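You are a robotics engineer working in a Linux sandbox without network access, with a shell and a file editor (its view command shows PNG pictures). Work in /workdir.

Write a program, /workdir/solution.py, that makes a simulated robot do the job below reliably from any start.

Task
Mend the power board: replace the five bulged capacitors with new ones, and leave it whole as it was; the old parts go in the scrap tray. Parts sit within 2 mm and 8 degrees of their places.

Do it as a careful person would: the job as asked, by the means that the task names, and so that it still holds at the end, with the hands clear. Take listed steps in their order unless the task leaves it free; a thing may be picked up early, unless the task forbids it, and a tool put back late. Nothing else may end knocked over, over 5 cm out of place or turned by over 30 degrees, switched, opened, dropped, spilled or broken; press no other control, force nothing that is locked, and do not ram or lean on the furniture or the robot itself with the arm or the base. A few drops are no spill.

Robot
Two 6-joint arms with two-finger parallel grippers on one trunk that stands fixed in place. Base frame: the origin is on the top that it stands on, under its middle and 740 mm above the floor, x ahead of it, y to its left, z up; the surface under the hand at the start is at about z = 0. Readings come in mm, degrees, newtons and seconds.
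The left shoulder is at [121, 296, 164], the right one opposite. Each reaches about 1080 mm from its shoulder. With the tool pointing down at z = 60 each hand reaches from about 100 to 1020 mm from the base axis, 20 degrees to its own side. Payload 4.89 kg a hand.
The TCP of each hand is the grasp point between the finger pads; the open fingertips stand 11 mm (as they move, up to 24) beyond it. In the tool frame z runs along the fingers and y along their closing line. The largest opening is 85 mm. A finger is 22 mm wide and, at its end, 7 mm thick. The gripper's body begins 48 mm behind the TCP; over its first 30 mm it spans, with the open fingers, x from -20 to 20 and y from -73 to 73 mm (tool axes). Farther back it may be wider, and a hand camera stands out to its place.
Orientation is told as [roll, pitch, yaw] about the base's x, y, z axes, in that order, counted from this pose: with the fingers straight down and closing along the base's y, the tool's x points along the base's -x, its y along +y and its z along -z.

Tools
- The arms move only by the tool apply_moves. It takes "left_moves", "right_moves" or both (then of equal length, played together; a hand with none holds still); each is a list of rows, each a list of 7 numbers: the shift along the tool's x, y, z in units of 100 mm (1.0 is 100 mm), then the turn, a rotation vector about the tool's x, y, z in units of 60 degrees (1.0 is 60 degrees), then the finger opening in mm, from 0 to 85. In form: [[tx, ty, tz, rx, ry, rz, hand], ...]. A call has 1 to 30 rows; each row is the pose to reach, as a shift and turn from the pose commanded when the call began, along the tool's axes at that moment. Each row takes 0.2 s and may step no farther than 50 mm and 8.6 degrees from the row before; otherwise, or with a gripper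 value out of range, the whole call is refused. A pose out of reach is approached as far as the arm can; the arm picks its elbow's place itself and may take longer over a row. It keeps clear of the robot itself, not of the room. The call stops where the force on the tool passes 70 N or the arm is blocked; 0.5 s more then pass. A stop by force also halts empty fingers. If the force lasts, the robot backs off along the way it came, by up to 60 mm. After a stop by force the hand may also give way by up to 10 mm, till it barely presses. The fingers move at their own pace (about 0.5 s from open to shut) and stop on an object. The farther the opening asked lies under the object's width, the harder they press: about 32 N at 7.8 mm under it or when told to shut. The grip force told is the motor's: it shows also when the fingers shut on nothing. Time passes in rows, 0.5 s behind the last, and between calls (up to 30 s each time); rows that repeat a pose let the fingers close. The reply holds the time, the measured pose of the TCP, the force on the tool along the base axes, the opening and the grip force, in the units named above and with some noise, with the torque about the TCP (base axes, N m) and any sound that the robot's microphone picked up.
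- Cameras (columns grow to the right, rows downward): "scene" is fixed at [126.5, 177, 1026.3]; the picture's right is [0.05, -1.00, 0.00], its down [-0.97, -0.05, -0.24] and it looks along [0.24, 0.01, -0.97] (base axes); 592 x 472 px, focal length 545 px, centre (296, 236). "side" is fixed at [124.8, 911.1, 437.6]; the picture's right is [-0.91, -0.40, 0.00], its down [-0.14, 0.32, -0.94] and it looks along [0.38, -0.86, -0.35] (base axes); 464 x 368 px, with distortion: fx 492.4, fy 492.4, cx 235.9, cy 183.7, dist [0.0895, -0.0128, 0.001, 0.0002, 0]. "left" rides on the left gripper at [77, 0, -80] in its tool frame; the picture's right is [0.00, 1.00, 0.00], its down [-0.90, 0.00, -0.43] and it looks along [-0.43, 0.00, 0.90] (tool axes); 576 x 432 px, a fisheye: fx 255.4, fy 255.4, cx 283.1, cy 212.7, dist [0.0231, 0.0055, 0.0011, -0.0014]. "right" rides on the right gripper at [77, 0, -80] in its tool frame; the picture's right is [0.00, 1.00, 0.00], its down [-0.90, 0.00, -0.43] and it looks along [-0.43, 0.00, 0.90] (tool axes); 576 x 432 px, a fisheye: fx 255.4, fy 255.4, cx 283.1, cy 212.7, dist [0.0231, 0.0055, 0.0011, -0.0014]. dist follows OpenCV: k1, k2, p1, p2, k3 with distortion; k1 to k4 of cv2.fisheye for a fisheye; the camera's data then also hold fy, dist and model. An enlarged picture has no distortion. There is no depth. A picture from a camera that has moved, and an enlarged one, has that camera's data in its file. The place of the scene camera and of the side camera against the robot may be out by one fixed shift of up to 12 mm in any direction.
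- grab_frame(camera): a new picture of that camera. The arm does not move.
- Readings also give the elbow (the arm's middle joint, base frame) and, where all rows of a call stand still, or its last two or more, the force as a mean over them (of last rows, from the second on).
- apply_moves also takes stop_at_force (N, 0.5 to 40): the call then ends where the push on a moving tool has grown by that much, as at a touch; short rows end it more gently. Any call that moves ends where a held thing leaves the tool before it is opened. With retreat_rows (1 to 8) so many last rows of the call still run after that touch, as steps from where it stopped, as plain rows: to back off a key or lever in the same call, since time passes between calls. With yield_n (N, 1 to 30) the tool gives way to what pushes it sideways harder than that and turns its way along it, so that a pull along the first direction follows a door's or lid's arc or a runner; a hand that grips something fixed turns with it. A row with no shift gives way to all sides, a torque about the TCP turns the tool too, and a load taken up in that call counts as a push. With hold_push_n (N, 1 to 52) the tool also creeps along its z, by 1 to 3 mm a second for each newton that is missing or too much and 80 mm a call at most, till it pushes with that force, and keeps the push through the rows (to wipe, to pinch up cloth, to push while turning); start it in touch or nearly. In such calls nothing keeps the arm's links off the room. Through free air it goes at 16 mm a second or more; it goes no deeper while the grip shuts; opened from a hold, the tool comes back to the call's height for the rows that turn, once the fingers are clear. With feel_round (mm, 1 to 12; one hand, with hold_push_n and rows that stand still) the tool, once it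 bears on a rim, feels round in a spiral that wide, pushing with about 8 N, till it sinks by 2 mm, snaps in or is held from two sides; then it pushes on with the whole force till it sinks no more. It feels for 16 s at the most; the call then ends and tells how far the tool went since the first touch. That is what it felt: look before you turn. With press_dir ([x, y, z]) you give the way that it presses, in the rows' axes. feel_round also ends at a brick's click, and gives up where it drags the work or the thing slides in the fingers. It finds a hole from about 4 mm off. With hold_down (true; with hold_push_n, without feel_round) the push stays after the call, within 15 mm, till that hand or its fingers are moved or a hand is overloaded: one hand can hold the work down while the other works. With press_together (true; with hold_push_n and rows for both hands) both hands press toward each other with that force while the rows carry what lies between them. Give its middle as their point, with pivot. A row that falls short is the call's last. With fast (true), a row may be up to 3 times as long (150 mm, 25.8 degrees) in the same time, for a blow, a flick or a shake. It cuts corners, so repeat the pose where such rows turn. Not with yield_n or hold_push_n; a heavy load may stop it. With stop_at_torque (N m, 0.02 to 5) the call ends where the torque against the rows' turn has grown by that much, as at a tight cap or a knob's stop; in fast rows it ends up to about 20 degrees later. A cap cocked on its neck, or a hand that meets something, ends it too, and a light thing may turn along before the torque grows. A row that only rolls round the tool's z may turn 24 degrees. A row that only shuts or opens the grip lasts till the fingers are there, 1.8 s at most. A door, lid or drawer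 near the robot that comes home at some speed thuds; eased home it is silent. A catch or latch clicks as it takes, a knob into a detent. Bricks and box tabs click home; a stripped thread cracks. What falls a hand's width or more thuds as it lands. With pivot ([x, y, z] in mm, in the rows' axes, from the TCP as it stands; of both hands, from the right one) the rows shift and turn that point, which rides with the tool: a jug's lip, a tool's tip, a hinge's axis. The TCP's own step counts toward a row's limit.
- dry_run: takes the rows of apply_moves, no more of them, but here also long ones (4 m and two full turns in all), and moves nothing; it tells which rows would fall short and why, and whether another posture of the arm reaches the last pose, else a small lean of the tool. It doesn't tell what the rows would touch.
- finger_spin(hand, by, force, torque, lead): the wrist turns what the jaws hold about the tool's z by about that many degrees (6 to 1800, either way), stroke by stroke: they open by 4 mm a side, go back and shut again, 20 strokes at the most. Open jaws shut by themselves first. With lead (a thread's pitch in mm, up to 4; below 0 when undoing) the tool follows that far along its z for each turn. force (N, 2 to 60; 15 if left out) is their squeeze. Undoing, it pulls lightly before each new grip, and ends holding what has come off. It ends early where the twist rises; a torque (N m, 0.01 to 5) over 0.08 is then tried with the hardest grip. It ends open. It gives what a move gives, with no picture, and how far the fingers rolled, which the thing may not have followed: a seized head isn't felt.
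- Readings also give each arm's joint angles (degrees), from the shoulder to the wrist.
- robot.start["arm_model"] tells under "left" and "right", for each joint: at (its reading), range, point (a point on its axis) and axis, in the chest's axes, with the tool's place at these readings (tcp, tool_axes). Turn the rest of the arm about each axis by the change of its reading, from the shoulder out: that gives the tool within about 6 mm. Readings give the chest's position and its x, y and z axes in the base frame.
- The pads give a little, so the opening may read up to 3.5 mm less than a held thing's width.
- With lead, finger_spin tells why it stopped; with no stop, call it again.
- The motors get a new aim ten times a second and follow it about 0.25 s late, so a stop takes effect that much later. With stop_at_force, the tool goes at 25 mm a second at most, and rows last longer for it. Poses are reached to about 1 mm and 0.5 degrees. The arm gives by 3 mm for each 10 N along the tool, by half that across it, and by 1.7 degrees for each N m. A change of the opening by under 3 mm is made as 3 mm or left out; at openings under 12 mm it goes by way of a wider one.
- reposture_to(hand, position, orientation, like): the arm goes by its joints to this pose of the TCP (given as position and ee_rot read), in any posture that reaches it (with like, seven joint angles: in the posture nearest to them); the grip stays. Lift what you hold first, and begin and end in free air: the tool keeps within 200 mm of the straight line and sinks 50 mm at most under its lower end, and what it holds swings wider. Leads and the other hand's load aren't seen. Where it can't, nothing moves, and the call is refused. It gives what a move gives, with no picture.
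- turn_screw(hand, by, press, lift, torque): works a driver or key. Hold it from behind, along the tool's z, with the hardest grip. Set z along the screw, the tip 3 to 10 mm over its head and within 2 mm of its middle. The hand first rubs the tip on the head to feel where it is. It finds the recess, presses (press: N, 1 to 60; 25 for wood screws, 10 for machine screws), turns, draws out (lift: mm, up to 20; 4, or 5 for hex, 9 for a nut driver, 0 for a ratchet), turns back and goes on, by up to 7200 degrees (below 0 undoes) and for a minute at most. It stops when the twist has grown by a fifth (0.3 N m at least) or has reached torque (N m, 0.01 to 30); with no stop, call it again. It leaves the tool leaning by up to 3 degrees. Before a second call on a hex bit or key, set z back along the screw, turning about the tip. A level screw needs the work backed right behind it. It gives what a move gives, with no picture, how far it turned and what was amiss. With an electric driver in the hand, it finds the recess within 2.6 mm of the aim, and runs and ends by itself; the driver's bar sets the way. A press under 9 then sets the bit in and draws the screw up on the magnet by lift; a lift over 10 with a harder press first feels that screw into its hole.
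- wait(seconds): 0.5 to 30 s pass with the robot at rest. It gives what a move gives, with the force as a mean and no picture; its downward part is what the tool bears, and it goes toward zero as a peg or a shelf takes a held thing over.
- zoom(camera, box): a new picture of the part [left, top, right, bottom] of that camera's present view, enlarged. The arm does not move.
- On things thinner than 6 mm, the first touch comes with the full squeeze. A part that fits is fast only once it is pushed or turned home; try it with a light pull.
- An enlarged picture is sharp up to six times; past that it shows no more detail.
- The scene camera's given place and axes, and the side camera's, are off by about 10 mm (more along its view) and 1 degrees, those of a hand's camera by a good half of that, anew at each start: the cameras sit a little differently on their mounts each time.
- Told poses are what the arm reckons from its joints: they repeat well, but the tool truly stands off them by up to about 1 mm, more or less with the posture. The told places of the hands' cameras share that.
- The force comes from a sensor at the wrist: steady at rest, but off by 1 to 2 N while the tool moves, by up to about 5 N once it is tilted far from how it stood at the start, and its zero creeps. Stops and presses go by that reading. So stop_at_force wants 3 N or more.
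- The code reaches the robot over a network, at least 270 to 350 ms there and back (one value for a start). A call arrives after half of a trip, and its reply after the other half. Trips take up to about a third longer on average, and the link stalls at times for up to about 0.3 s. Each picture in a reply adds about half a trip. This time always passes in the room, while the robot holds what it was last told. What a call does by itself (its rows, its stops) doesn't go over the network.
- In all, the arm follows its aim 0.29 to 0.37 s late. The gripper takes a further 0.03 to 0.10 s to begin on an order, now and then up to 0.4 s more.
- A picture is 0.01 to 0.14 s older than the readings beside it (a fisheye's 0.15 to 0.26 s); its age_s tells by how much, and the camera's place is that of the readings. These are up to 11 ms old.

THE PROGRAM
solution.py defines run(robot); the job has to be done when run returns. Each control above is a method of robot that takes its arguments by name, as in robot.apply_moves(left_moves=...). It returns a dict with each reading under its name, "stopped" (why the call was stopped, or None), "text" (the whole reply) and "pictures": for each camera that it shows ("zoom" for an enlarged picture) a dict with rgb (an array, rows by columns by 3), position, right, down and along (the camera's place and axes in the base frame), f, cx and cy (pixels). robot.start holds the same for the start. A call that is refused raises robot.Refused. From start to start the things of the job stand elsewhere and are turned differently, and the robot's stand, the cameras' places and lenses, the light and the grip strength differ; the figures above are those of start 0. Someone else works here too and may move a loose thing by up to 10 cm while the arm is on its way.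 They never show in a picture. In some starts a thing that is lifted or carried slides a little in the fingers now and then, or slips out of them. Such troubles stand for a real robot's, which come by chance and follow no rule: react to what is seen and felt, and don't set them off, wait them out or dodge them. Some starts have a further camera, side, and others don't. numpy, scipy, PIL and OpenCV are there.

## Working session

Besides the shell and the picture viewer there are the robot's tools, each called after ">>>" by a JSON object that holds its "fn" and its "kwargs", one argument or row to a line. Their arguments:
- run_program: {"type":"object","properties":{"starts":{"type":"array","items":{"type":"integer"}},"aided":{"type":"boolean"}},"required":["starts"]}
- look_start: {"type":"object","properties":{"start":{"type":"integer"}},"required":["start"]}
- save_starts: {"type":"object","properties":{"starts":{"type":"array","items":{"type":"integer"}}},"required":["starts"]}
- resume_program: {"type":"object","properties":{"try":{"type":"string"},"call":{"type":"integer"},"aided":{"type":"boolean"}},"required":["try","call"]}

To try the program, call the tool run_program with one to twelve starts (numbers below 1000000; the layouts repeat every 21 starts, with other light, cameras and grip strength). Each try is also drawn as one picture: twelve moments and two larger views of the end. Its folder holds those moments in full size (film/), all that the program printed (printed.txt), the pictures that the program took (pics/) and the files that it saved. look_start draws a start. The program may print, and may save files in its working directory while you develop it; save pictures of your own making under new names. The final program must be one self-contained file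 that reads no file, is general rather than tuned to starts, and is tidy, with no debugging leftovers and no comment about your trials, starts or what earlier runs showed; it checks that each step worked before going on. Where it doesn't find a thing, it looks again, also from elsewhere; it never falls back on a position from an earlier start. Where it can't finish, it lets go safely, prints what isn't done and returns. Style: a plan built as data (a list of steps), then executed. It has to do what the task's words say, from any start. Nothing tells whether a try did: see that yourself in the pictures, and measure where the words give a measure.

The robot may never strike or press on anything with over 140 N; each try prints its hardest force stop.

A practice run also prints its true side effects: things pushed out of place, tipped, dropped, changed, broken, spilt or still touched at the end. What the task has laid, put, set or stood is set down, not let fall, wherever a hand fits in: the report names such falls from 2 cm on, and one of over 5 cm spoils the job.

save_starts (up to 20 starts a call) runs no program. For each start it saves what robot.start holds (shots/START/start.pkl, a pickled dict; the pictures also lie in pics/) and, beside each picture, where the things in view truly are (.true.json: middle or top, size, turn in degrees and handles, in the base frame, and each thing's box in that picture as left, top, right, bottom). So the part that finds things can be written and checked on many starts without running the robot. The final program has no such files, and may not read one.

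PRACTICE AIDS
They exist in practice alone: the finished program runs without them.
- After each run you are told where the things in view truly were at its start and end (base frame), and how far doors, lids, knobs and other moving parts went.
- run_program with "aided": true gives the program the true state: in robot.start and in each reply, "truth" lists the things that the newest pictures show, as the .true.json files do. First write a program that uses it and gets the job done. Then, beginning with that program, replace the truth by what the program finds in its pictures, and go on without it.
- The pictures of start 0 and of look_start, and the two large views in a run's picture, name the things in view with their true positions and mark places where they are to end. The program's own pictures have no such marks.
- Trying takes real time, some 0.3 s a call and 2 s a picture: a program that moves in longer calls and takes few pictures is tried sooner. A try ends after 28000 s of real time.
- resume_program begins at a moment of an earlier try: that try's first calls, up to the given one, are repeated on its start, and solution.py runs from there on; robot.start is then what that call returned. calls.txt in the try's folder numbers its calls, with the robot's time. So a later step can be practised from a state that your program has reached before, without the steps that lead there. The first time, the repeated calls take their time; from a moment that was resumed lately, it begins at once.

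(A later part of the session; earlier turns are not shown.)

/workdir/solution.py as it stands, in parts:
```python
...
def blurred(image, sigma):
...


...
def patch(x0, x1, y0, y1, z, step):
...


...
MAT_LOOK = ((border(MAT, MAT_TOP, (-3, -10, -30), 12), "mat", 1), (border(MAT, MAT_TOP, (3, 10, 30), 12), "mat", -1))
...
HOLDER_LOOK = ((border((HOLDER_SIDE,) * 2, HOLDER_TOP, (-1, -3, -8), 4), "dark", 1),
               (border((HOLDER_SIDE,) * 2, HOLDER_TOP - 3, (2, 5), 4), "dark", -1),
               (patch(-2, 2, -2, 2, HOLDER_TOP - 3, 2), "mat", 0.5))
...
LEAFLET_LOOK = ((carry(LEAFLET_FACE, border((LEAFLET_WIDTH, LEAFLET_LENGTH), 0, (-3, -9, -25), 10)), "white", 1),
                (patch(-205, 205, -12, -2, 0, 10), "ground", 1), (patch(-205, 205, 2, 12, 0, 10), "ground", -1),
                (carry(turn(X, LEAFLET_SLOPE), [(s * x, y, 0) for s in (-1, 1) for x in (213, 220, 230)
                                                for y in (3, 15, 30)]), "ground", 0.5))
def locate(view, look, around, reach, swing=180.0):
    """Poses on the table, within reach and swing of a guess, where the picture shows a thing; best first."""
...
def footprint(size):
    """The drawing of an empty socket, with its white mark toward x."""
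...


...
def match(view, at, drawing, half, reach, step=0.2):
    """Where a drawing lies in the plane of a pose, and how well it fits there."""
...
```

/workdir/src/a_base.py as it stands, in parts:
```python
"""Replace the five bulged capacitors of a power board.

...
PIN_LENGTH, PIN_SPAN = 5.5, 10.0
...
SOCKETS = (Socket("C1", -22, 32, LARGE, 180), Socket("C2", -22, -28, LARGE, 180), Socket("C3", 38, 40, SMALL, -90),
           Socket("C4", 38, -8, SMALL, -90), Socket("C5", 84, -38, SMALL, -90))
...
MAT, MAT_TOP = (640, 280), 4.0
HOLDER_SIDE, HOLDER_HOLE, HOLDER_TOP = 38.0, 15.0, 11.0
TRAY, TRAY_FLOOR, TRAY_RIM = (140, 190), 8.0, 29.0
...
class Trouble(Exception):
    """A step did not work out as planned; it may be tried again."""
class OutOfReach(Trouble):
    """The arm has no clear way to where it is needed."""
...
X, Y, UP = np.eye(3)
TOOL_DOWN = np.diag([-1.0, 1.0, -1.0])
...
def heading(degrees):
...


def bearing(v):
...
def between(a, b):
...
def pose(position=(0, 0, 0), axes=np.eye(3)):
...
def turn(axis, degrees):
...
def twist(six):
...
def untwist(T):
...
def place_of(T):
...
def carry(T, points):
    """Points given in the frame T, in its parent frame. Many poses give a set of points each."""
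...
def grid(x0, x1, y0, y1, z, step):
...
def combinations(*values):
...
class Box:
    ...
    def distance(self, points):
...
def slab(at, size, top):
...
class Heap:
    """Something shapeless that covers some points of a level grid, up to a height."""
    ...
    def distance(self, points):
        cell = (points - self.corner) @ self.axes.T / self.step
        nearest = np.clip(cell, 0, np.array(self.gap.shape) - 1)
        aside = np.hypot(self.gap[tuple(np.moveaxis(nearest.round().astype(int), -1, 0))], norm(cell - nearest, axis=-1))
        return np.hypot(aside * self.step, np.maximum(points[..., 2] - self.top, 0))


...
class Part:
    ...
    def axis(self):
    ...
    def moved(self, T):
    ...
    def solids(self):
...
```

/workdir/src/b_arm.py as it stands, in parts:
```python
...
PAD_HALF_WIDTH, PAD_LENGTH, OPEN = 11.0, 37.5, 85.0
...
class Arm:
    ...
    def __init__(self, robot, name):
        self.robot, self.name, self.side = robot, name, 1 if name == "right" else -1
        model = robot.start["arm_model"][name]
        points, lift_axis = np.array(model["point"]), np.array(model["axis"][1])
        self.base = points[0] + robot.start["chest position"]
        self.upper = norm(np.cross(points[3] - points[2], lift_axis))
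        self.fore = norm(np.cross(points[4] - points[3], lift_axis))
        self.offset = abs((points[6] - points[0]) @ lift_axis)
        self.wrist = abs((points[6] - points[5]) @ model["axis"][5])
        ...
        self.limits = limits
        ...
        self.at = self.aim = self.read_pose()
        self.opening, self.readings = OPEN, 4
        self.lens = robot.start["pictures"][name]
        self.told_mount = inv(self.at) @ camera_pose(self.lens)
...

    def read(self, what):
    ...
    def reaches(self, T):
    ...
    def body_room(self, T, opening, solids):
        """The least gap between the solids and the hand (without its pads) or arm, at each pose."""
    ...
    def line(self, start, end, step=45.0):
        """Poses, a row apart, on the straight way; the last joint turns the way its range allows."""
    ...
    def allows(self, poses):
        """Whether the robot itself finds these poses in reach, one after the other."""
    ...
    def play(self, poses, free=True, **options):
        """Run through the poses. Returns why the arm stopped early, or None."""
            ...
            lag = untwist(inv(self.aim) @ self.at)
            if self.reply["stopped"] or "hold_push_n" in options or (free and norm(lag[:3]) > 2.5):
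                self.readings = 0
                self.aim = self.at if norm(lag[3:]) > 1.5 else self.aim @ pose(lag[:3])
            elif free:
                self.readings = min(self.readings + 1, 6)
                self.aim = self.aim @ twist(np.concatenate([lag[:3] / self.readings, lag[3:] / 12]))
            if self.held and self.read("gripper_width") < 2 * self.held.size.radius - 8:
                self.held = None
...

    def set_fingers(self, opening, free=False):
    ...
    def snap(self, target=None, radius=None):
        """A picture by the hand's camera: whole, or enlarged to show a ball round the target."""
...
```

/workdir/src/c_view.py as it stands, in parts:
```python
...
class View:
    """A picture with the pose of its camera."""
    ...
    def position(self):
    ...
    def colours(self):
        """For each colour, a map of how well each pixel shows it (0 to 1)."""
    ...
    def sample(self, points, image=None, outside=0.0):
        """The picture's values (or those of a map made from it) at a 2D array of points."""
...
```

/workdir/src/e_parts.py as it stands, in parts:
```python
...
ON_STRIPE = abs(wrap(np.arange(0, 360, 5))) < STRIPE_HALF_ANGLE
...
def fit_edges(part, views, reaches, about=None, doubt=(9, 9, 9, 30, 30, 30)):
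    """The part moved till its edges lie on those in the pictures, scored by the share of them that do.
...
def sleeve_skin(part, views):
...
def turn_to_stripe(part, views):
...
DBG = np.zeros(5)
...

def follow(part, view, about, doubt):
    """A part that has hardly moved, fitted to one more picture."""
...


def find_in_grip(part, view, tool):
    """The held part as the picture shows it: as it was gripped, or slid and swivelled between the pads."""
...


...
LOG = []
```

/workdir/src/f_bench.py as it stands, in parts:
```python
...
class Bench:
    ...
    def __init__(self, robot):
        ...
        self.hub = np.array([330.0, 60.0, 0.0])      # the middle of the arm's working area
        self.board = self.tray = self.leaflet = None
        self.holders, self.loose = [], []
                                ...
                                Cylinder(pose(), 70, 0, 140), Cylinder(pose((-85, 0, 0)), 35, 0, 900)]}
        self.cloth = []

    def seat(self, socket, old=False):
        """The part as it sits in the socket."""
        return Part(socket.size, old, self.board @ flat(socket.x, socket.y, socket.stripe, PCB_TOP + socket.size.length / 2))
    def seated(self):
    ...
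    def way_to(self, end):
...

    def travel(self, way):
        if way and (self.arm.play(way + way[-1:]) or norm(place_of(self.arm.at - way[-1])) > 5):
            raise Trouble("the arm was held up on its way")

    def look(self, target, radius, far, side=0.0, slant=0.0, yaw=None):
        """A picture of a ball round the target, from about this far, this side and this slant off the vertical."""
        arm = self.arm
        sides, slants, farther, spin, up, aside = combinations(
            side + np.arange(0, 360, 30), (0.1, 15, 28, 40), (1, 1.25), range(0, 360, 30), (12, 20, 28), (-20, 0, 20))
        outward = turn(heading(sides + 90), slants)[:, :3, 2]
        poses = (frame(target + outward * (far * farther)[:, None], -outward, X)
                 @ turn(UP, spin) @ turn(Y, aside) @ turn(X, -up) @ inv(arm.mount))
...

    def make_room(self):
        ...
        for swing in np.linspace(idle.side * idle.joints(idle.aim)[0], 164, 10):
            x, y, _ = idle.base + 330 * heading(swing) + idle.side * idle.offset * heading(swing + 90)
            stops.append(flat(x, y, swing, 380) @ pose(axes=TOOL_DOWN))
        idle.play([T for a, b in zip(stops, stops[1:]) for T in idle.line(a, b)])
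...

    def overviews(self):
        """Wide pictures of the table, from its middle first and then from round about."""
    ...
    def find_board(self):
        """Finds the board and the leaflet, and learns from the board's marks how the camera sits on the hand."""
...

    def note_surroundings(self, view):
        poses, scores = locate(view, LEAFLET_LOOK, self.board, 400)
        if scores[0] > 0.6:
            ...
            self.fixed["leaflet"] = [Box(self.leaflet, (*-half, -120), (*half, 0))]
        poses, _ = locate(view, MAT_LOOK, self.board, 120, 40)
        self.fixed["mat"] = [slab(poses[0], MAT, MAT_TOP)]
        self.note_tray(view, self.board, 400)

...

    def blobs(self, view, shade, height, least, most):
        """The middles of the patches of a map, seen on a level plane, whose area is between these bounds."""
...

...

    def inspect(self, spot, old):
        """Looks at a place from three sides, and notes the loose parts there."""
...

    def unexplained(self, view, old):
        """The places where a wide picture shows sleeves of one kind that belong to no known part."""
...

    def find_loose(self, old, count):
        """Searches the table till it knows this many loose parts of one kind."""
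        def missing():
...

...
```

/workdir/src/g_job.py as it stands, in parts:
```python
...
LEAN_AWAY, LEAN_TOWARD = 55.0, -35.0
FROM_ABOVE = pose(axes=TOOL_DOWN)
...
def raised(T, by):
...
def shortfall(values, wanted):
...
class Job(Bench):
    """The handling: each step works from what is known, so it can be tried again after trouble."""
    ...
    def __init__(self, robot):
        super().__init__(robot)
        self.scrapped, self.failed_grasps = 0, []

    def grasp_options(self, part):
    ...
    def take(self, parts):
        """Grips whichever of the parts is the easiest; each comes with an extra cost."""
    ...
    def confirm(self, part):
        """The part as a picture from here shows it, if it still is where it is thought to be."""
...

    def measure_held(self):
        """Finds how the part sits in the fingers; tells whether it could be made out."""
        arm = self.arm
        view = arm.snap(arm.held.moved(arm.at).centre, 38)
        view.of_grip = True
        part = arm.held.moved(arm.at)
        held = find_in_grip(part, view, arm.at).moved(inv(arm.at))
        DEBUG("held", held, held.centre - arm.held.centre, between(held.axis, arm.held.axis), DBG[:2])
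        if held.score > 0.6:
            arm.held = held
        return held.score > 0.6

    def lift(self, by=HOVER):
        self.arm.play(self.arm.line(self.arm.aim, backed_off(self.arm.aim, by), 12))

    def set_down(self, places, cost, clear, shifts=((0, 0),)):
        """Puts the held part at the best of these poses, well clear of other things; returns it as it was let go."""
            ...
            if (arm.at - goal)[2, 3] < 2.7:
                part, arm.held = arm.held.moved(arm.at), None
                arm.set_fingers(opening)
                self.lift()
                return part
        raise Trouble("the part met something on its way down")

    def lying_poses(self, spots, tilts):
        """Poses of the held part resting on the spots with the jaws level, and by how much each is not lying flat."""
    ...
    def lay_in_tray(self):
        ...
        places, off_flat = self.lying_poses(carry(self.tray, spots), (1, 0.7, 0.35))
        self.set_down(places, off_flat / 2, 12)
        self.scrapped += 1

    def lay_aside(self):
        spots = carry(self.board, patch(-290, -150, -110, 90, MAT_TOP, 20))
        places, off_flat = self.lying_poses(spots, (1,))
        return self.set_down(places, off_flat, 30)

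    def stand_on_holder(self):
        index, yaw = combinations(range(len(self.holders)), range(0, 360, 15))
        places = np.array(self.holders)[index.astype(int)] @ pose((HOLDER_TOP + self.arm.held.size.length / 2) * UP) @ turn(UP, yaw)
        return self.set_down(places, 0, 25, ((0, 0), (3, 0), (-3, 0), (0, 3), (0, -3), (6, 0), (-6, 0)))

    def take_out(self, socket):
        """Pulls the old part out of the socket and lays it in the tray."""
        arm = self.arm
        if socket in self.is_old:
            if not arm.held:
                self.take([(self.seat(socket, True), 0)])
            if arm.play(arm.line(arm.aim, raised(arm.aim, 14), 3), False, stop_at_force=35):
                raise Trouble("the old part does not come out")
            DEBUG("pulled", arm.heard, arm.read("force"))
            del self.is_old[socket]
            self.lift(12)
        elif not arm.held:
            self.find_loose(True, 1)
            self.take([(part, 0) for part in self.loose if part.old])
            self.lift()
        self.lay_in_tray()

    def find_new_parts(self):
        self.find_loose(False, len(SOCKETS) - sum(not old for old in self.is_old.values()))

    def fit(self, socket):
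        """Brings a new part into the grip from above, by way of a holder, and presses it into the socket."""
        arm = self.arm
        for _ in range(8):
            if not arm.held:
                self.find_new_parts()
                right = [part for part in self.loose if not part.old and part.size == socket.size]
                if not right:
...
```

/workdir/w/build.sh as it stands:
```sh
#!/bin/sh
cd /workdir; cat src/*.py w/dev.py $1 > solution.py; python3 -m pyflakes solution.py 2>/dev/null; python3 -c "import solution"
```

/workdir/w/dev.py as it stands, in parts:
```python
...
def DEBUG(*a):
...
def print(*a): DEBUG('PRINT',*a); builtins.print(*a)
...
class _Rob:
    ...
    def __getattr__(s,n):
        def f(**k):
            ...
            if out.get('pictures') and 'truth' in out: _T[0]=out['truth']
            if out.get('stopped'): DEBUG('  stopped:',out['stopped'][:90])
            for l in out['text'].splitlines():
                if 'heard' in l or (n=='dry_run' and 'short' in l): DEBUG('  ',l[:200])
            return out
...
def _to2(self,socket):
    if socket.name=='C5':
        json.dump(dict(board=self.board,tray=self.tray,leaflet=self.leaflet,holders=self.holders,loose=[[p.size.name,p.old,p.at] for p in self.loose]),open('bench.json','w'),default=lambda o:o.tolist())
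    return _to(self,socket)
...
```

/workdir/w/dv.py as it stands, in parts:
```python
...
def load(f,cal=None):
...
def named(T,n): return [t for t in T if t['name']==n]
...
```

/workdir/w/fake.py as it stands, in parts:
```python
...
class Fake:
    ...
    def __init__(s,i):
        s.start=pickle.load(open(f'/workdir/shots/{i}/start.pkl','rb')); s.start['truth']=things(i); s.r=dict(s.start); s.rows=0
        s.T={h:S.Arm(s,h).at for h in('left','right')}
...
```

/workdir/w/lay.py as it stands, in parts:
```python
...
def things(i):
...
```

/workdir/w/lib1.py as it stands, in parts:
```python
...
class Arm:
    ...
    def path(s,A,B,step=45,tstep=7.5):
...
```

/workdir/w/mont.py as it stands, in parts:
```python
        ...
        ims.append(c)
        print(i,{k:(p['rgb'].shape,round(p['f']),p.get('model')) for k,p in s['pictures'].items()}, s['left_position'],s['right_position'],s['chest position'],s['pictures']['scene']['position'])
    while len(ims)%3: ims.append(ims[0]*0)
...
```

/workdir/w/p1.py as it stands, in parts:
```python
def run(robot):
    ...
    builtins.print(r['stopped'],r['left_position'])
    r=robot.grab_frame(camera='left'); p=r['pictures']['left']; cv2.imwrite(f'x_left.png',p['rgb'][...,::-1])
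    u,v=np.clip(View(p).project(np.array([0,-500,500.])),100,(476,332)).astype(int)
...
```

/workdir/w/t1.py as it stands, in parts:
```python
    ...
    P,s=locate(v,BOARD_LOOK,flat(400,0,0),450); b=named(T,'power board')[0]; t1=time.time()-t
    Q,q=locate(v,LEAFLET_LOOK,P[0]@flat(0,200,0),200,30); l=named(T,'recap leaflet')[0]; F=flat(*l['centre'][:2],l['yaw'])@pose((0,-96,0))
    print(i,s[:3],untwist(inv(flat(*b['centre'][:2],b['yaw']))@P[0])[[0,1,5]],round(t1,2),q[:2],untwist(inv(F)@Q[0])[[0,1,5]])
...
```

```bash
cd /workdir && python3 - <<'E'
import sys; sys.path.insert(0,'w')
from dv import *
ims=[]
for i in list(range(21))+list(range(900009,900018)):
    s=pickle.load(open(f'shots/{i}/start.pkl','rb')); v=View(s['pictures']['scene'])
    pts=grid(-1100,1100,-1000,300,0,8.5)[...,[1,0,2]]*(-1,-1,1)
    im=np.ascontiguousarray(v.sample(pts)[...,::-1].astype(np.uint8))
    for y in (-600,600): cv2.line(im,(int((1100-y)/8.5),0),(int((1100-y)/8.5),20),(0,0,255),1)
    cv2.putText(im,f'{i} {i%21}',(3,148),0,0.45,(0,255,255),1); ims.append(im)
cv2.imwrite('w/t.png',np.vstack([np.hstack(ims[k:k+5]) for k in range(0,30,5)]))
E
```

```text
(no output)
```

View /workdir/w/t.png

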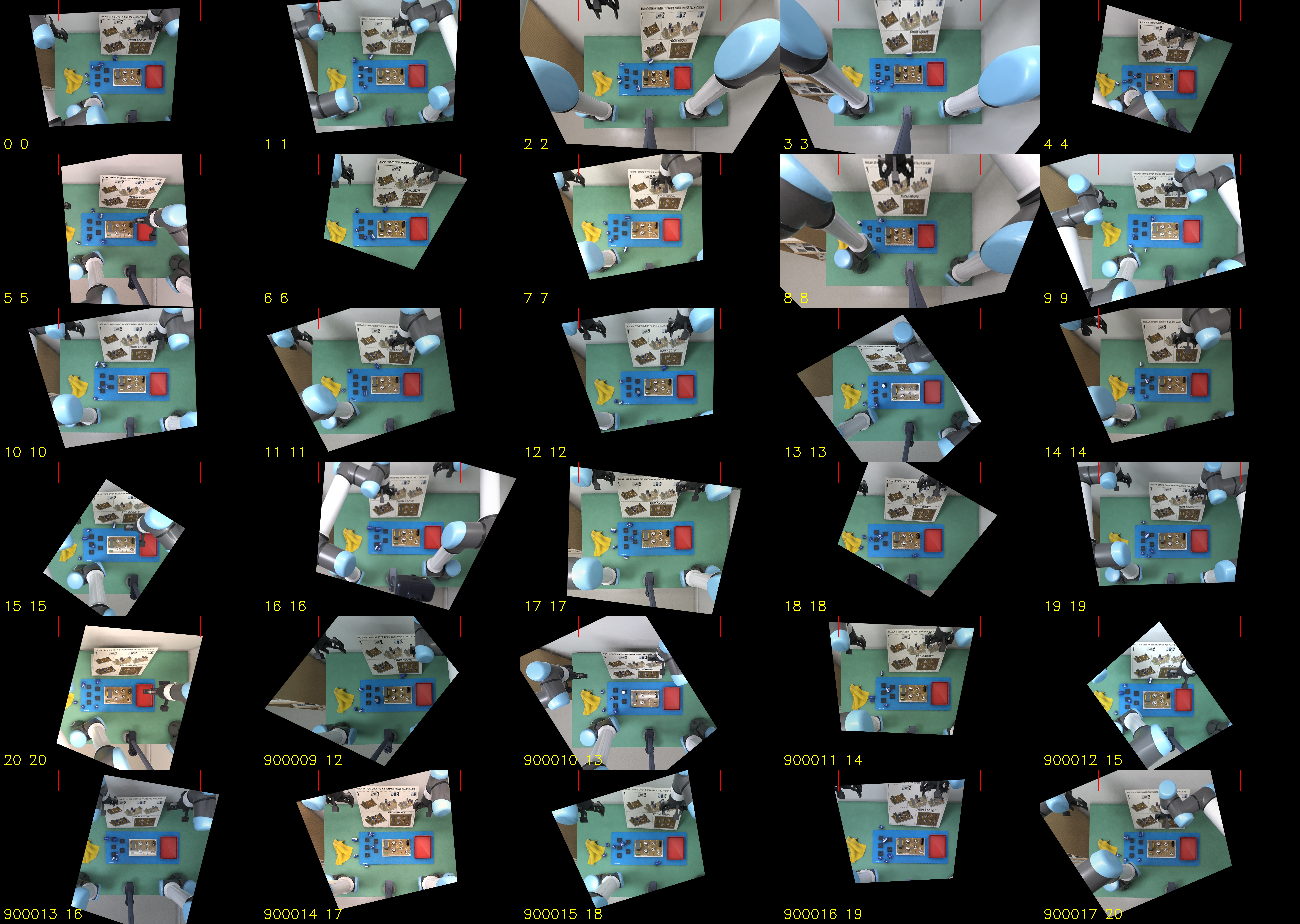

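```bash
cd /workdir && python3 - <<'E'
import sys; sys.path.insert(0,'w')
from dv import *
ims=[]
for f in ['runs/011_start9/d000_overviews','runs/011_start17/d000_overviews','runs/011_start7/d000_overviews']:
    cal=load(glob.glob(f[:-14]+'d006*.json')[0]).meta['cal']; v=load(f,np.array(cal))
    pts=grid(-900,900,-900,200,0,4)[...,[1,0,2]]*(-1,-1,1)
    im=np.ascontiguousarray(v.sample(pts)[...,::-1].astype(np.uint8)); ims.append(im)
    g=v.sample(pts,v.colours['green'])>0.5
    g=ndimage.binary_opening(g,iterations=3)
    print(f,pts[g].min(0),pts[g].max(0))
row2=[]
for i in (9,900009,8):
    s=pickle.load(open(f'shots/{i}/start.pkl','rb')); v=View(s['pictures']['scene'])
    pts=grid(-2200,-400,-900,200,-740,4)[...,[1,0,2]]*(-1,-1,1)
    im=np.ascontiguousarray(v.sample(pts)[...,::-1].astype(np.uint8)); row2.append(im)
    for y in range(600,2200,200): cv2.putText(im,str(y),(int((2200-y)/4),270),0,0.35,(0,0,255),1)
cv2.imwrite('w/t.png',np.vstack([np.hstack(ims),np.hstack(row2)]))
for i in range(21):
    s=pickle.load(open(f'shots/{i}/start.pkl','rb')); T=things(i)
    print(i,np.round(s['arm_model']['right']['point'][0]),named(T,'recap leaflet')[0]['centre'],named(T,'power board')[0]['centre'],s['right_position'],s['right_elbow'])
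E
```

```text
runs/011_start9/d000_overviews [ -60. -588.    0.] [736. 672.   0.]
runs/011_start17/d000_overviews [ -60. -684.    0.] [732. 552.   0.]
runs/011_start7/d000_overviews [ -64. -584.    0.] [728. 656.   0.]
0 [  60. -420.    0.] [637.0, 44.0, 133.0] [350.0, 36.0, 37.0] [559.1, -42.9, 286.0] [166.9, -363.2, 570.9]
1 [  60. -420.    0.] [634.0, 2.0, 133.0] [350.0, -14.0, 37.0] [555.6, -76.0, 359.7] [147.0, -377.1, 578.0]
2 [  60. -420.    0.] [611.0, -159.0, 133.0] [350.0, -64.0, 37.0] [607.8, -242.9, 342.8] [127.0, -407.9, 584.1]
3 [  60. -420.    0.] [625.0, -28.0, 133.0] [350.0, -14.0, 37.0] [516.0, -220.4, 365.5] [47.2, -415.0, 588.9]
4 [  60. -420.    0.] [563.0, 54.0, 133.0] [300.0, 86.0, 37.0] [473.3, 26.7, 289.5] [142.0, -354.9, 576.0]
5 [  60. -420.    0.] [627.0, 45.0, 133.0] [350.0, 86.0, 37.0] [388.1, 0.6, 347.4] [75.0, -400.0, 588.0]
6 [  60. -420.    0.] [633.0, -72.0, 133.0] [350.0, -14.0, 37.0] [548.0, -120.7, 308.3] [119.8, -393.1, 583.9]
7 [  60. -420.    0.] [619.0, -60.0, 133.0] [350.0, 36.0, 37.0] [556.4, -72.8, 274.2] [153.0, -375.0, 575.9]
8 [  60. -420.    0.] [573.0, 71.0, 133.0] [300.0, 86.0, 37.0] [382.8, 65.2, 365.1] [111.0, -363.0, 582.1]
9 [  60. -420.    0.] [639.0, 60.0, 133.0] [350.0, 36.0, 37.0] [561.0, -16.1, 261.7] [184.0, -350.1, 564.9]
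10 [  60. -420.    0.] [639.0, 10.0, 133.0] [350.0, -14.0, 37.0] [537.8, -159.1, 299.3] [96.1, -404.0, 587.0]
11 [  60. -420.    0.] [622.0, 18.0, 133.0] [350.0, 36.0, 37.0] [471.0, -60.7, 369.4] [89.9, -396.9, 587.0]
12 [  60. -420.    0.] [625.0, -64.0, 133.0] [350.0, -64.0, 37.0] [530.7, -181.4, 362.1] [76.8, -409.0, 589.0]
13 [  60. -420.    0.] [562.0, 106.0, 133.0] [300.0, 36.0, 37.0] [560.0, -30.9, 323.2] [172.1, -358.9, 569.9]
14 [  60. -420.    0.] [634.0, -19.0, 133.0] [350.0, -14.0, 37.0] [467.3, -82.6, 350.1] [75.0, -405.1, 588.9]
15 [  60. -420.    0.] [576.0, 97.0, 133.0] [300.0, 86.0, 37.0] [385.4, 48.3, 353.2] [101.9, -372.9, 584.1]
16 [  60. -420.    0.] [620.0, -19.0, 133.0] [350.0, -114.0, 37.0] [632.9, -291.7, 322.5] [140.0, -413.9, 581.1]
17 [  60. -420.    0.] [623.0, 1.0, 133.0] [350.0, -64.0, 37.0] [521.7, -207.0, 346.7] [57.2, -413.2, 589.2]
18 [  60. -420.    0.] [614.0, 5.0, 133.0] [350.0, 36.0, 37.0] [560.2, -34.4, 326.2] [169.9, -360.0, 569.9]
19 [  60. -420.    0.] [622.0, -49.0, 133.0] [350.0, -14.0, 37.0] [532.0, -177.6, 352.8] [79.0, -408.9, 589.0]
20 [  60. -420.    0.] [615.0, 105.0, 133.0] [350.0, 86.0, 37.0] [388.4, -9.9, 356.5] [69.1, -404.9, 589.2]
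```

View /workdir/w/t.png

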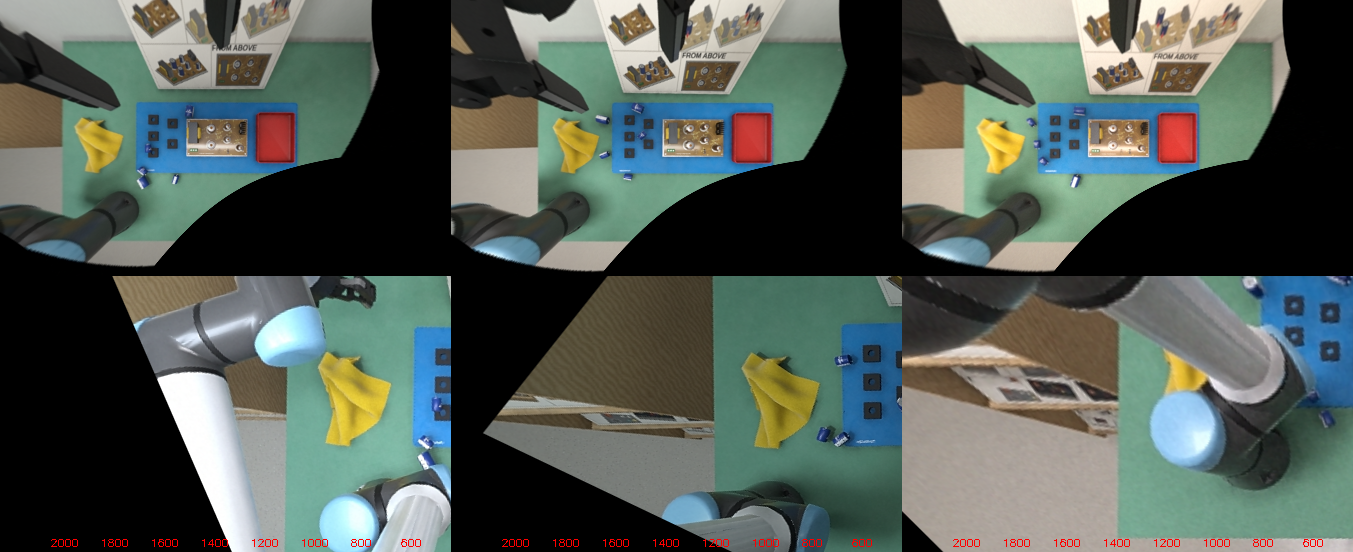

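```bash
cd /workdir && grep -l "stopped" runs/009_start*/log.txt runs/009_start*/printed.txt 2>/dev/null; python3 - <<'E'
import sys; sys.path.insert(0,'w')
from dv import *
s=pickle.load(open(f'shots/9/start.pkl','rb')); v=View(s['pictures']['scene'])
for px in ((0,30),(60,87),(123,148)):
    d=v.at[:3,:3]@np.array([*((np.array(px)-v.middle)/v.focal),1]); print(v.position+d*(740-v.position[0])/d[0])
v=load('runs/011_start9/d000_overviews'); print(v.position)
for p in ((725,900),(640,730)):
    d=np.array([*p,0])-v.position; print(v.position+d*(740-v.position[0])/d[0])
for i in range(21):
    s=pickle.load(open(f'shots/{i}/start.pkl','rb')); print(i,s['left_position'],end='; ')
E
```

```text
[ 740.   1065.49   69.7 ]
[ 740.   1054.78 -200.  ]
[ 740.   1043.44 -684.41]
[329.2  59.6 449.3]
[740.   931.85 -17.03]
[ 740.    945.7  -144.56]
0 [479.2, 477.4, 352.1]; 1 [540.7, 415.7, 336.4]; 2 [519.4, 211.6, 329.0]; 3 [628.7, 334.0, 276.2]; 4 [407.5, 530.6, 300.5]; 5 [469.5, 486.4, 328.8]; 6 [488.3, 337.9, 348.1]; 7 [550.2, 459.7, 302.4]; 8 [483.4, 644.7, 270.9]; 9 [460.5, 416.8, 270.9]; 10 [598.3, 353.5, 286.5]; 11 [560.3, 546.5, 264.3]; 12 [587.4, 308.2, 290.9]; 13 [566.1, 525.8, 317.1]; 14 [571.2, 432.2, 316.3]; 15 [429.5, 425.0, 310.4]; 16 [466.9, 88.1, 350.7]; 17 [592.6, 263.2, 332.4]; 18 [530.0, 376.1, 329.7]; 19 [621.2, 322.8, 336.5]; 20 [518.7, 523.2, 352.4]; 
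```

```bash
cd /workdir && cat > w/ed.py <<'E'
def sub(f,a,b,n=1):
    p='/workdir/'+(f if '/' in f else 'src/'+f); s=open(p).read()
    assert s.count(a)==n,(f,a[:60],s.count(a)); open(p,'w').write(s.replace(a,b))
def cut(f,a,z,b):
    p='/workdir/'+(f if '/' in f else 'src/'+f); s=open(p).read()
    assert s.count(a)==1,(f,a[:60],s.count(a)); i=s.index(a); j=s.index(z,i) if z else len(s); open(p,'w').write(s[:i]+b+s[j:])
E
cat > w/final.sh <<'E'
#!/bin/sh
cd /workdir; cat src/*.py | grep -v -E '^\s*(DEBUG|DBG|LOG)' > solution.py; python3 -m pyflakes solution.py; python3 -c "import solution"; wc -l solution.py
E
python3 - <<'E'
import sys; sys.path.insert(0,'w')
from ed import *
sub('a_base.py',"cell = (points - self.corner) @ self.axes.T / self.step","cell = np.nan_to_num(points - self.corner) @ self.axes.T / self.step")
sub('b_arm.py',"        self.opening, self.readings = OPEN, 4\n","        self.opening = OPEN\n")
cut('b_arm.py','            if self.reply["stopped"] or "hold_push_n"','            if self.held and self.read','''            if self.reply["stopped"] or "hold_push_n" in options or (free and norm(lag[:3]) > 2.5):
                self.aim = self.at
            elif free:
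                self.aim = self.aim @ twist(0.12 * lag)
''')
# ---- bench
sub('f_bench.py',"self.board = self.tray = self.leaflet = None","self.board = self.mat = self.tray = self.leaflet = None")
sub('f_bench.py',"        self.cloth = []\n\n","        self.cloth = []\n        self.note_walls(1000, self.arm.base[1] - 110)\n\n")
cut('f_bench.py','    def travel(self','    def look(self','''    def travel(self, way):
        """Goes along a way; if the arm is held up, it comes back a little."""
        arm, start = self.arm, self.arm.aim
        if not way:
            raise OutOfReach("there is no clear way")
        if arm.play(way + way[-1:]) or norm(place_of(arm.at - way[-1])) > 5:
            reached = norm(untwist(inv(arm.at) @ np.array(way)), axis=1).argmin()
            arm.play(arm.line(arm.aim, way[reached - 2] if reached > 1 else start, 20))
            raise Trouble("the arm was held up on its way")

''')
sub('f_bench.py',"            x, y, _ = idle.base + 330 * heading(swing) + idle.side * idle.offset * heading(swing + 90)\n",
"            reach = np.interp(swing, (90, 164), (280, 330))\n            x, y, _ = idle.base + reach * heading(swing) + idle.side * idle.offset * heading(swing + 90)\n")
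cut('f_bench.py','    def note_surroundings','        poses, scores = locate(view, LEAFLET_LOOK','''    def note_walls(self, far, right):
        """Keeps the arm within the table's far and right edges, where walls may stand."""
        self.fixed["walls"] = [Box(pose(), (far, -2000, 0), (2000, 2000, 2000)),
                               Box(pose(), (-2000, -2000, 0), (2000, right, 2000))]

    def note_surroundings(self, view):
        points = grid(0, 1000, -900, 600, 0, 4)
        table = points[ndimage.binary_opening(view.sample(points, view.colours["green"]) > 0.5, np.ones((9, 9)))]
        self.note_walls(table[:, 0].max(initial=self.hub[0] + 300), table[:, 1].min(initial=self.arm.base[1] - 110) + 5)
        DEBUG("walls", table[:, 0].max(), table[:, 1].min())
''')
sub('f_bench.py','''        poses, _ = locate(view, MAT_LOOK, self.board, 120, 40)
        self.fixed["mat"] = [slab(poses[0], MAT, MAT_TOP)]
''','''        self.mat = locate(view, MAT_LOOK, self.board, 120, 40)[0][0]
        self.fixed["mat"] = [slab(self.mat, MAT, MAT_TOP)]
''')
cut('f_bench.py','    def blobs(self','    def inspect(self','''    def in_tray(self, part):
        return np.all(abs(carry(inv(self.tray), part.centre)) < (TRAY[0] / 2 - 8, TRAY[1] / 2 - 8, TRAY_RIM + 8))

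    @staticmethod
    def blobs(view, shade, height, least, most):
        """The middles of a map's patches, seen on a level plane, with an area in these bounds; the densest first."""
        points = grid(-330, 330, -330, 330, height, 2) + view.position * (1, 1, 0)
        shade = view.sample(points, shade)
        labels, count = ndimage.label(ndimage.binary_closing(shade > 0.5, iterations=2))
        density = np.array(ndimage.maximum(blurred(shade, 3), labels, range(count + 1)))
        patches = (points[labels == k] for k in np.argsort(-density) if k and density[k] > 0.2)
        return [cells.mean(0) for cells in patches if least < 4 * len(cells) < most]

    def find_holders(self):
        """Finds the holders, and the cloth, on the transformer's side of the board."""
        view = self.look(carry(self.mat, (-260, 0, 0)), 600, 330)
        points = carry(self.mat, grid(-700, 500, -400, 400, 10, 4))
        cloth = ndimage.binary_opening(view.sample(points, view.colours["yellow"]) > 0.5, iterations=2)
        cloth &= distance(self.fixed["board"], points + 10 * UP) > 19
        self.cloth = [Heap(points, cloth, 20), Heap(points, ndimage.binary_erosion(cloth, iterations=3), 50)]
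        view, found = self.arm.snap(carry(self.mat, (-220, 0, 0)), 135), []
        for spot in self.blobs(view, view.colours["dark"], HOLDER_TOP, 400, 2400):
            if self.fixed["mat"][0].distance(spot) < HOLDER_TOP and distance(self.fixed["board"], spot) > 5:
                poses, scores = locate(view, HOLDER_LOOK, pose((*spot[:2], self.mat[2, 3]), self.mat[:3, :3]), 12, 45)
                found.append((poses[0], scores[0]))
        self.fixed["holders"] = [slab(at, (HOLDER_SIDE,) * 2, HOLDER_TOP) for at, score in found if score > 0.45]
        self.holders = [(at, score) for at, score in found if score > 0.65]
        DEBUG("holders", np.array([(*carry(inv(self.mat), place_of(at))[:2], score) for at, score in found]))
        if not self.holders:
            raise Trouble("no holder is in sight")

''')
cut('f_bench.py','    def find_loose(self',None,'''    def missing(self, old):
        """How many parts of one kind are neither in their sockets nor at a known place."""
        return len(SOCKETS) - sum(part.old == old for part in self.seated() + self.loose)

    def find_loose(self, old):
        """Searches the table till all the parts of one kind are accounted for."""
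        views, tried = self.overviews(), []
        while self.missing(old) > 0 and (view := next(views, None)):
            DEBUG("spots", np.round(self.unexplained(view, old)))
            here = []
            while self.missing(old) > 0:
                spots = [spot for spot in self.unexplained(view, old)
                         if sum(norm(spot - other) < 20 for other in tried + 2 * here) < 2]
                if not spots:
                    break
                here.append(spots[0])
                with suppress(OutOfReach):
                    self.inspect(spots[0], old)
            tried += here
''')
# ---- parts
cut('e_parts.py','def follow(','def find_in_grip','''def shows_stripe(part, view):
    _, sleeve, white = (np.sum(shade[ON_STRIPE]) for shade in sleeve_skin(part, [view]))
    return white > 2 * sleeve + 1


def follow(part, view, about, doubt):
    """A part that has hardly moved, fitted to one more picture."""
    part = fit_edges(part, [view], (3, 2, 1.5), about, np.multiply(doubt, (1, 1, 1, 0.3, 0.3, 0.3)))
    rolled = turn_to_stripe(part, [view])
    return fit_edges(rolled if shows_stripe(rolled, view) else part, [view], (1.5, 1, 0.6, 0.5), about, doubt)


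''')
# ---- job
sub('g_job.py',"        self.scrapped, self.failed_grasps = 0, []\n","        self.failed_grasps = []\n")
cut('g_job.py','    def measure_held','    def lift(self','''    def measure_held(self):
        """Finds how the part sits in the fingers. Returns the picture, or None if the part cannot be made out."""
        arm = self.arm
        view = arm.snap(arm.held.moved(arm.at).centre, 38)
        view.of_grip = True
        part = arm.held.moved(arm.at)
        held = find_in_grip(part, view, arm.at).moved(inv(arm.at))
        DEBUG("held", held, held.centre - arm.held.centre, between(held.axis, arm.held.axis), DBG[:2])
        if held.score < 0.6:
            return None
        arm.held = held
        return view

''')
cut('g_job.py','        self.set_down(places, off_flat / 2, 12)',None,'''        self.set_down(places, off_flat / 2, 12)

    def lay_aside(self):
        """Lays the held part down where the hand can lean over its top to take it again."""
        spots = np.vstack([patch(-290, -150, -110, 110, MAT_TOP, 20), patch(-240, 60, -200, -170, 0, 30)])
        places, off_flat = self.lying_poses(carry(self.mat, spots), (1,))
        level = turn(UP, 180 + bearing(places[:, :3, 2]))
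        again = pose(place_of(places)) @ level @ turn(Y, LEAN_TOWARD) @ FROM_ABOVE @ pose(-22 * UP)
        room = np.where(self.arm.reaches(again), self.arm.body_room(again, self.arm.grip_width + 12, self.solids()), -20)
        return self.set_down(places, off_flat + 2 * shortfall(room, 12), 30)

    def stand_on_holder(self):
        holders, scores = map(np.array, zip(*self.holders))
        index, yaw = combinations(range(len(holders)), range(0, 360, 15)).astype(int)
        places = holders[index] @ pose((HOLDER_TOP + self.arm.held.size.length / 2) * UP) @ turn(UP, yaw)
        return self.set_down(places, 60 * (1 - scores[index]), 25,
                             ((0, 0), (3, 0), (-3, 0), (0, 3), (0, -3), (6, 0), (-6, 0)))

    def put_down(self):
        """Frees the hand: an old part goes in the tray, a new one on a holder if the grip allows."""
        held = self.arm.held
        if held.old:
            return self.lay_in_tray()
        lean = np.degrees(np.arctan2(held.axis[0], -held.axis[2]))
        can_stand = abs(held.axis[1]) < 0.3 and LEAN_TOWARD - 5 < lean < LEAN_AWAY + 7
        self.loose.append(self.confirm(self.stand_on_holder() if can_stand else self.lay_aside()))

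    def take_out(self, socket):
        """Pulls the old part out of the socket and lays it in the tray."""
        arm = self.arm
        if socket not in self.is_old:
            return self.lay_in_tray() if arm.held else self.gather_old_parts()
        self.take([(self.seat(socket, True), 0)])
        del self.is_old[socket]
        if arm.play(arm.line(arm.aim, raised(arm.aim, 14), 3), False, stop_at_force=35):
            self.is_old[socket] = True
            self.let_go()
            raise Trouble("the old part does not come out")
        self.lift(12)
        self.lay_in_tray()

    def gather_old_parts(self):
        """Looks for all the old parts that are out, and brings those that are not in the tray there."""
        if self.arm.held:
            self.put_down()
        self.loose = [part for part in self.loose if not part.old]
        self.find_loose(True)
        lost = self.missing(True) > 0
        self.loose = [part for part in self.loose if not (part.old and self.in_tray(part))]
        while strays := [(part, 0) for part in self.loose if part.old]:
            self.take(strays)
            self.lift()
            self.lay_in_tray()
        if lost:
            print("Not every old part could be made out in the tray, but none lies elsewhere.")

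    def find_new_parts(self):
        self.find_loose(False)

    def fit(self, socket):
        """Brings a new part into the grip from above, by way of a holder, and presses it into the socket."""
        arm = self.arm
        for _ in range(6):
            if socket in self.is_old:
                return self.check_seat(socket)
            if not arm.held:
                self.find_new_parts()
                right = [part for part in self.loose if not part.old and part.size == socket.size]
                if not right:
                    raise Trouble(f"no {socket.size.name} new part is in sight")
                blocking = [part for part in self.loose if part not in right and part.tilt > 10
                            and any(norm(part.centre - other.centre) < 50 for other in right)]
                self.take([(part, 0) for part in right] + [(part, 20) for part in blocking])
                self.lift()
            held = arm.held
            if held.size == socket.size and held.tilt > 168 and between(held.at[:3, 0], X) < 32:
                self.press_in(socket)
            else:
                self.put_down()
        raise Trouble("the part does not come to stand")

    def sight_socket(self, socket):
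        """The pose that a part takes in the socket, from a picture of its empty footprint."""
        seat, half = self.seat(socket).at, socket.size.radius + 6
        foot = seat @ pose(-UP * socket.size.length / 2)
        view = self.arm.snap(place_of(foot), half + 12)
        middle, fit = match(view, foot, footprint(socket.size), (half, half), 6)
        DEBUG("socket", socket.name, middle - place_of(foot), fit)
        if fit < 0.6:
            raise Trouble("the socket is not where it was, or not empty")
        return pose(middle - place_of(foot)) @ seat

    def press_in(self, socket):
        arm = self.arm
        self.travel(self.way_to(raised(self.seat(socket).at @ inv(arm.held.at), 2 * socket.size.radius + 42)))
        seat = self.sight_socket(socket)
        for height in (16, PIN_LENGTH + 2.5):
            view = self.measure_held()
            if not (view and shows_stripe(arm.held.moved(arm.at), view)):
                raise Trouble("the part and its stripe cannot be made out in the fingers")
            hover = raised(seat, height) @ inv(arm.held.at)
            arm.play(arm.line(arm.aim, hover, 15) + [hover])
        DEBUG("hover", untwist(inv(seat) @ arm.at @ arm.held.at))
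        arm.play([arm.aim] * 2, hold_push_n=28, feel_round=3)
        DEBUG("press", untwist(inv(seat) @ arm.at @ arm.held.at), arm.read("force"), [l for l in arm.reply["text"].splitlines() if "first touch" in l])
        if "snap" not in arm.heard or "pop" in arm.heard or (arm.at @ arm.held.at - seat)[2, 3] > 1:
            raise Trouble("the part did not snap in")
        self.is_old[socket] = False
        self.let_go()

    def check_seat(self, socket):
        """Looks whether the new part sits in the socket; if not, it counts as loose again."""
        seat = self.seat(socket)
        view = self.look(seat.centre, 42, 170, bearing(seat.at[:3, 0]), 15)
        seen = follow(seat, view, pose(seat.centre), (2, 2, 0.4, 1.5, 1.5, 4))
        off = untwist(inv(seat.at) @ seen.at)
        DEBUG("seat", socket.name, seen, off, shows_stripe(seen, view))
        if seen.score < 0.6 or norm(off[:3]) > 4 or norm(off[3:]) > 10:
            del self.is_old[socket]
            raise Trouble("the new part does not sit in its socket")

    def withdraw(self):
        self.travel(self.way_to(pose(self.hub + 250 * UP, TOOL_DOWN)))

    def survey_again(self):
        """Forgets where things stand, frees the hand and looks at everything anew."""
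        self.find_board()
        self.find_holders()
        if self.arm.held:
            self.put_down()
        self.loose = []
        self.find_new_parts()

    def attempt(self, name, step, *arguments):
        """Runs a step till it works, with a new survey after every second failure. Tells whether it did."""
        for failures in range(TRIES):
            try:
                if failures and self.arm.aim[2, 3] < 90:
                    self.lift()
                if failures and failures % 2 == 0 and self.holders:
                    self.survey_again()
                DEBUG("STEP", name)
                step(self, *arguments)
                return True
            except (Trouble, self.robot.Refused) as trouble:
                print(f"{name}: {trouble}")
        return False

    def give_up(self):
        if self.arm.held:
            self.put_down()
        self.withdraw()


TRIES = 9
PLAN = [
    ("make room", Job.make_room),
    ("find the board", Job.find_board),
    ("find the holders", Job.find_holders),
    ("find the new parts", Job.find_new_parts),
    *[(f"put the old {socket.name} in the tray", Job.take_out, socket) for socket in reversed(SOCKETS)],
    ("count the old parts in the tray", Job.gather_old_parts),
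    *[(f"fit a new {socket.name}", Job.fit, socket) for socket in SOCKETS],
    ("withdraw", Job.withdraw),
]


def run(robot):
    job = Job(robot)
    for done, step in enumerate(PLAN):
        if not job.attempt(*step):
            job.attempt("let go", Job.give_up)
            print("Not done:", "; ".join(name for name, *_ in PLAN[done:]))
            return
    print("All five capacitors are replaced.")
''')
sub('g_job.py','''    def set_down(self''','''    def let_go(self):
        """Opens the fingers a little and lifts them clear; returns the part as it was left."""
        arm = self.arm
        part, arm.held = arm.held.moved(arm.at), None
        arm.set_fingers(arm.grip_width + 10)
        self.lift()
        return part

    def set_down(self''')
sub('g_job.py','''                part, arm.held = arm.held.moved(arm.at), None
                arm.set_fingers(opening)
                self.lift()
                return part
''','''                return self.let_go()
''')
sub('w/dev.py',"holders=self.holders,","mat=self.mat,holders=[h for h,_ in self.holders],")
sub('w/dev.py',"DEBUG('  stopped:',out['stopped'][:90])","DEBUG('  stopped:',out['stopped'].split(': ',1)[-1][:70])")
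sub('w/dev.py',"if 'heard' in l or (","if 'heard' in l or 'leant' in l or (")
E
sh w/build.sh
```

```text
(no output)
```

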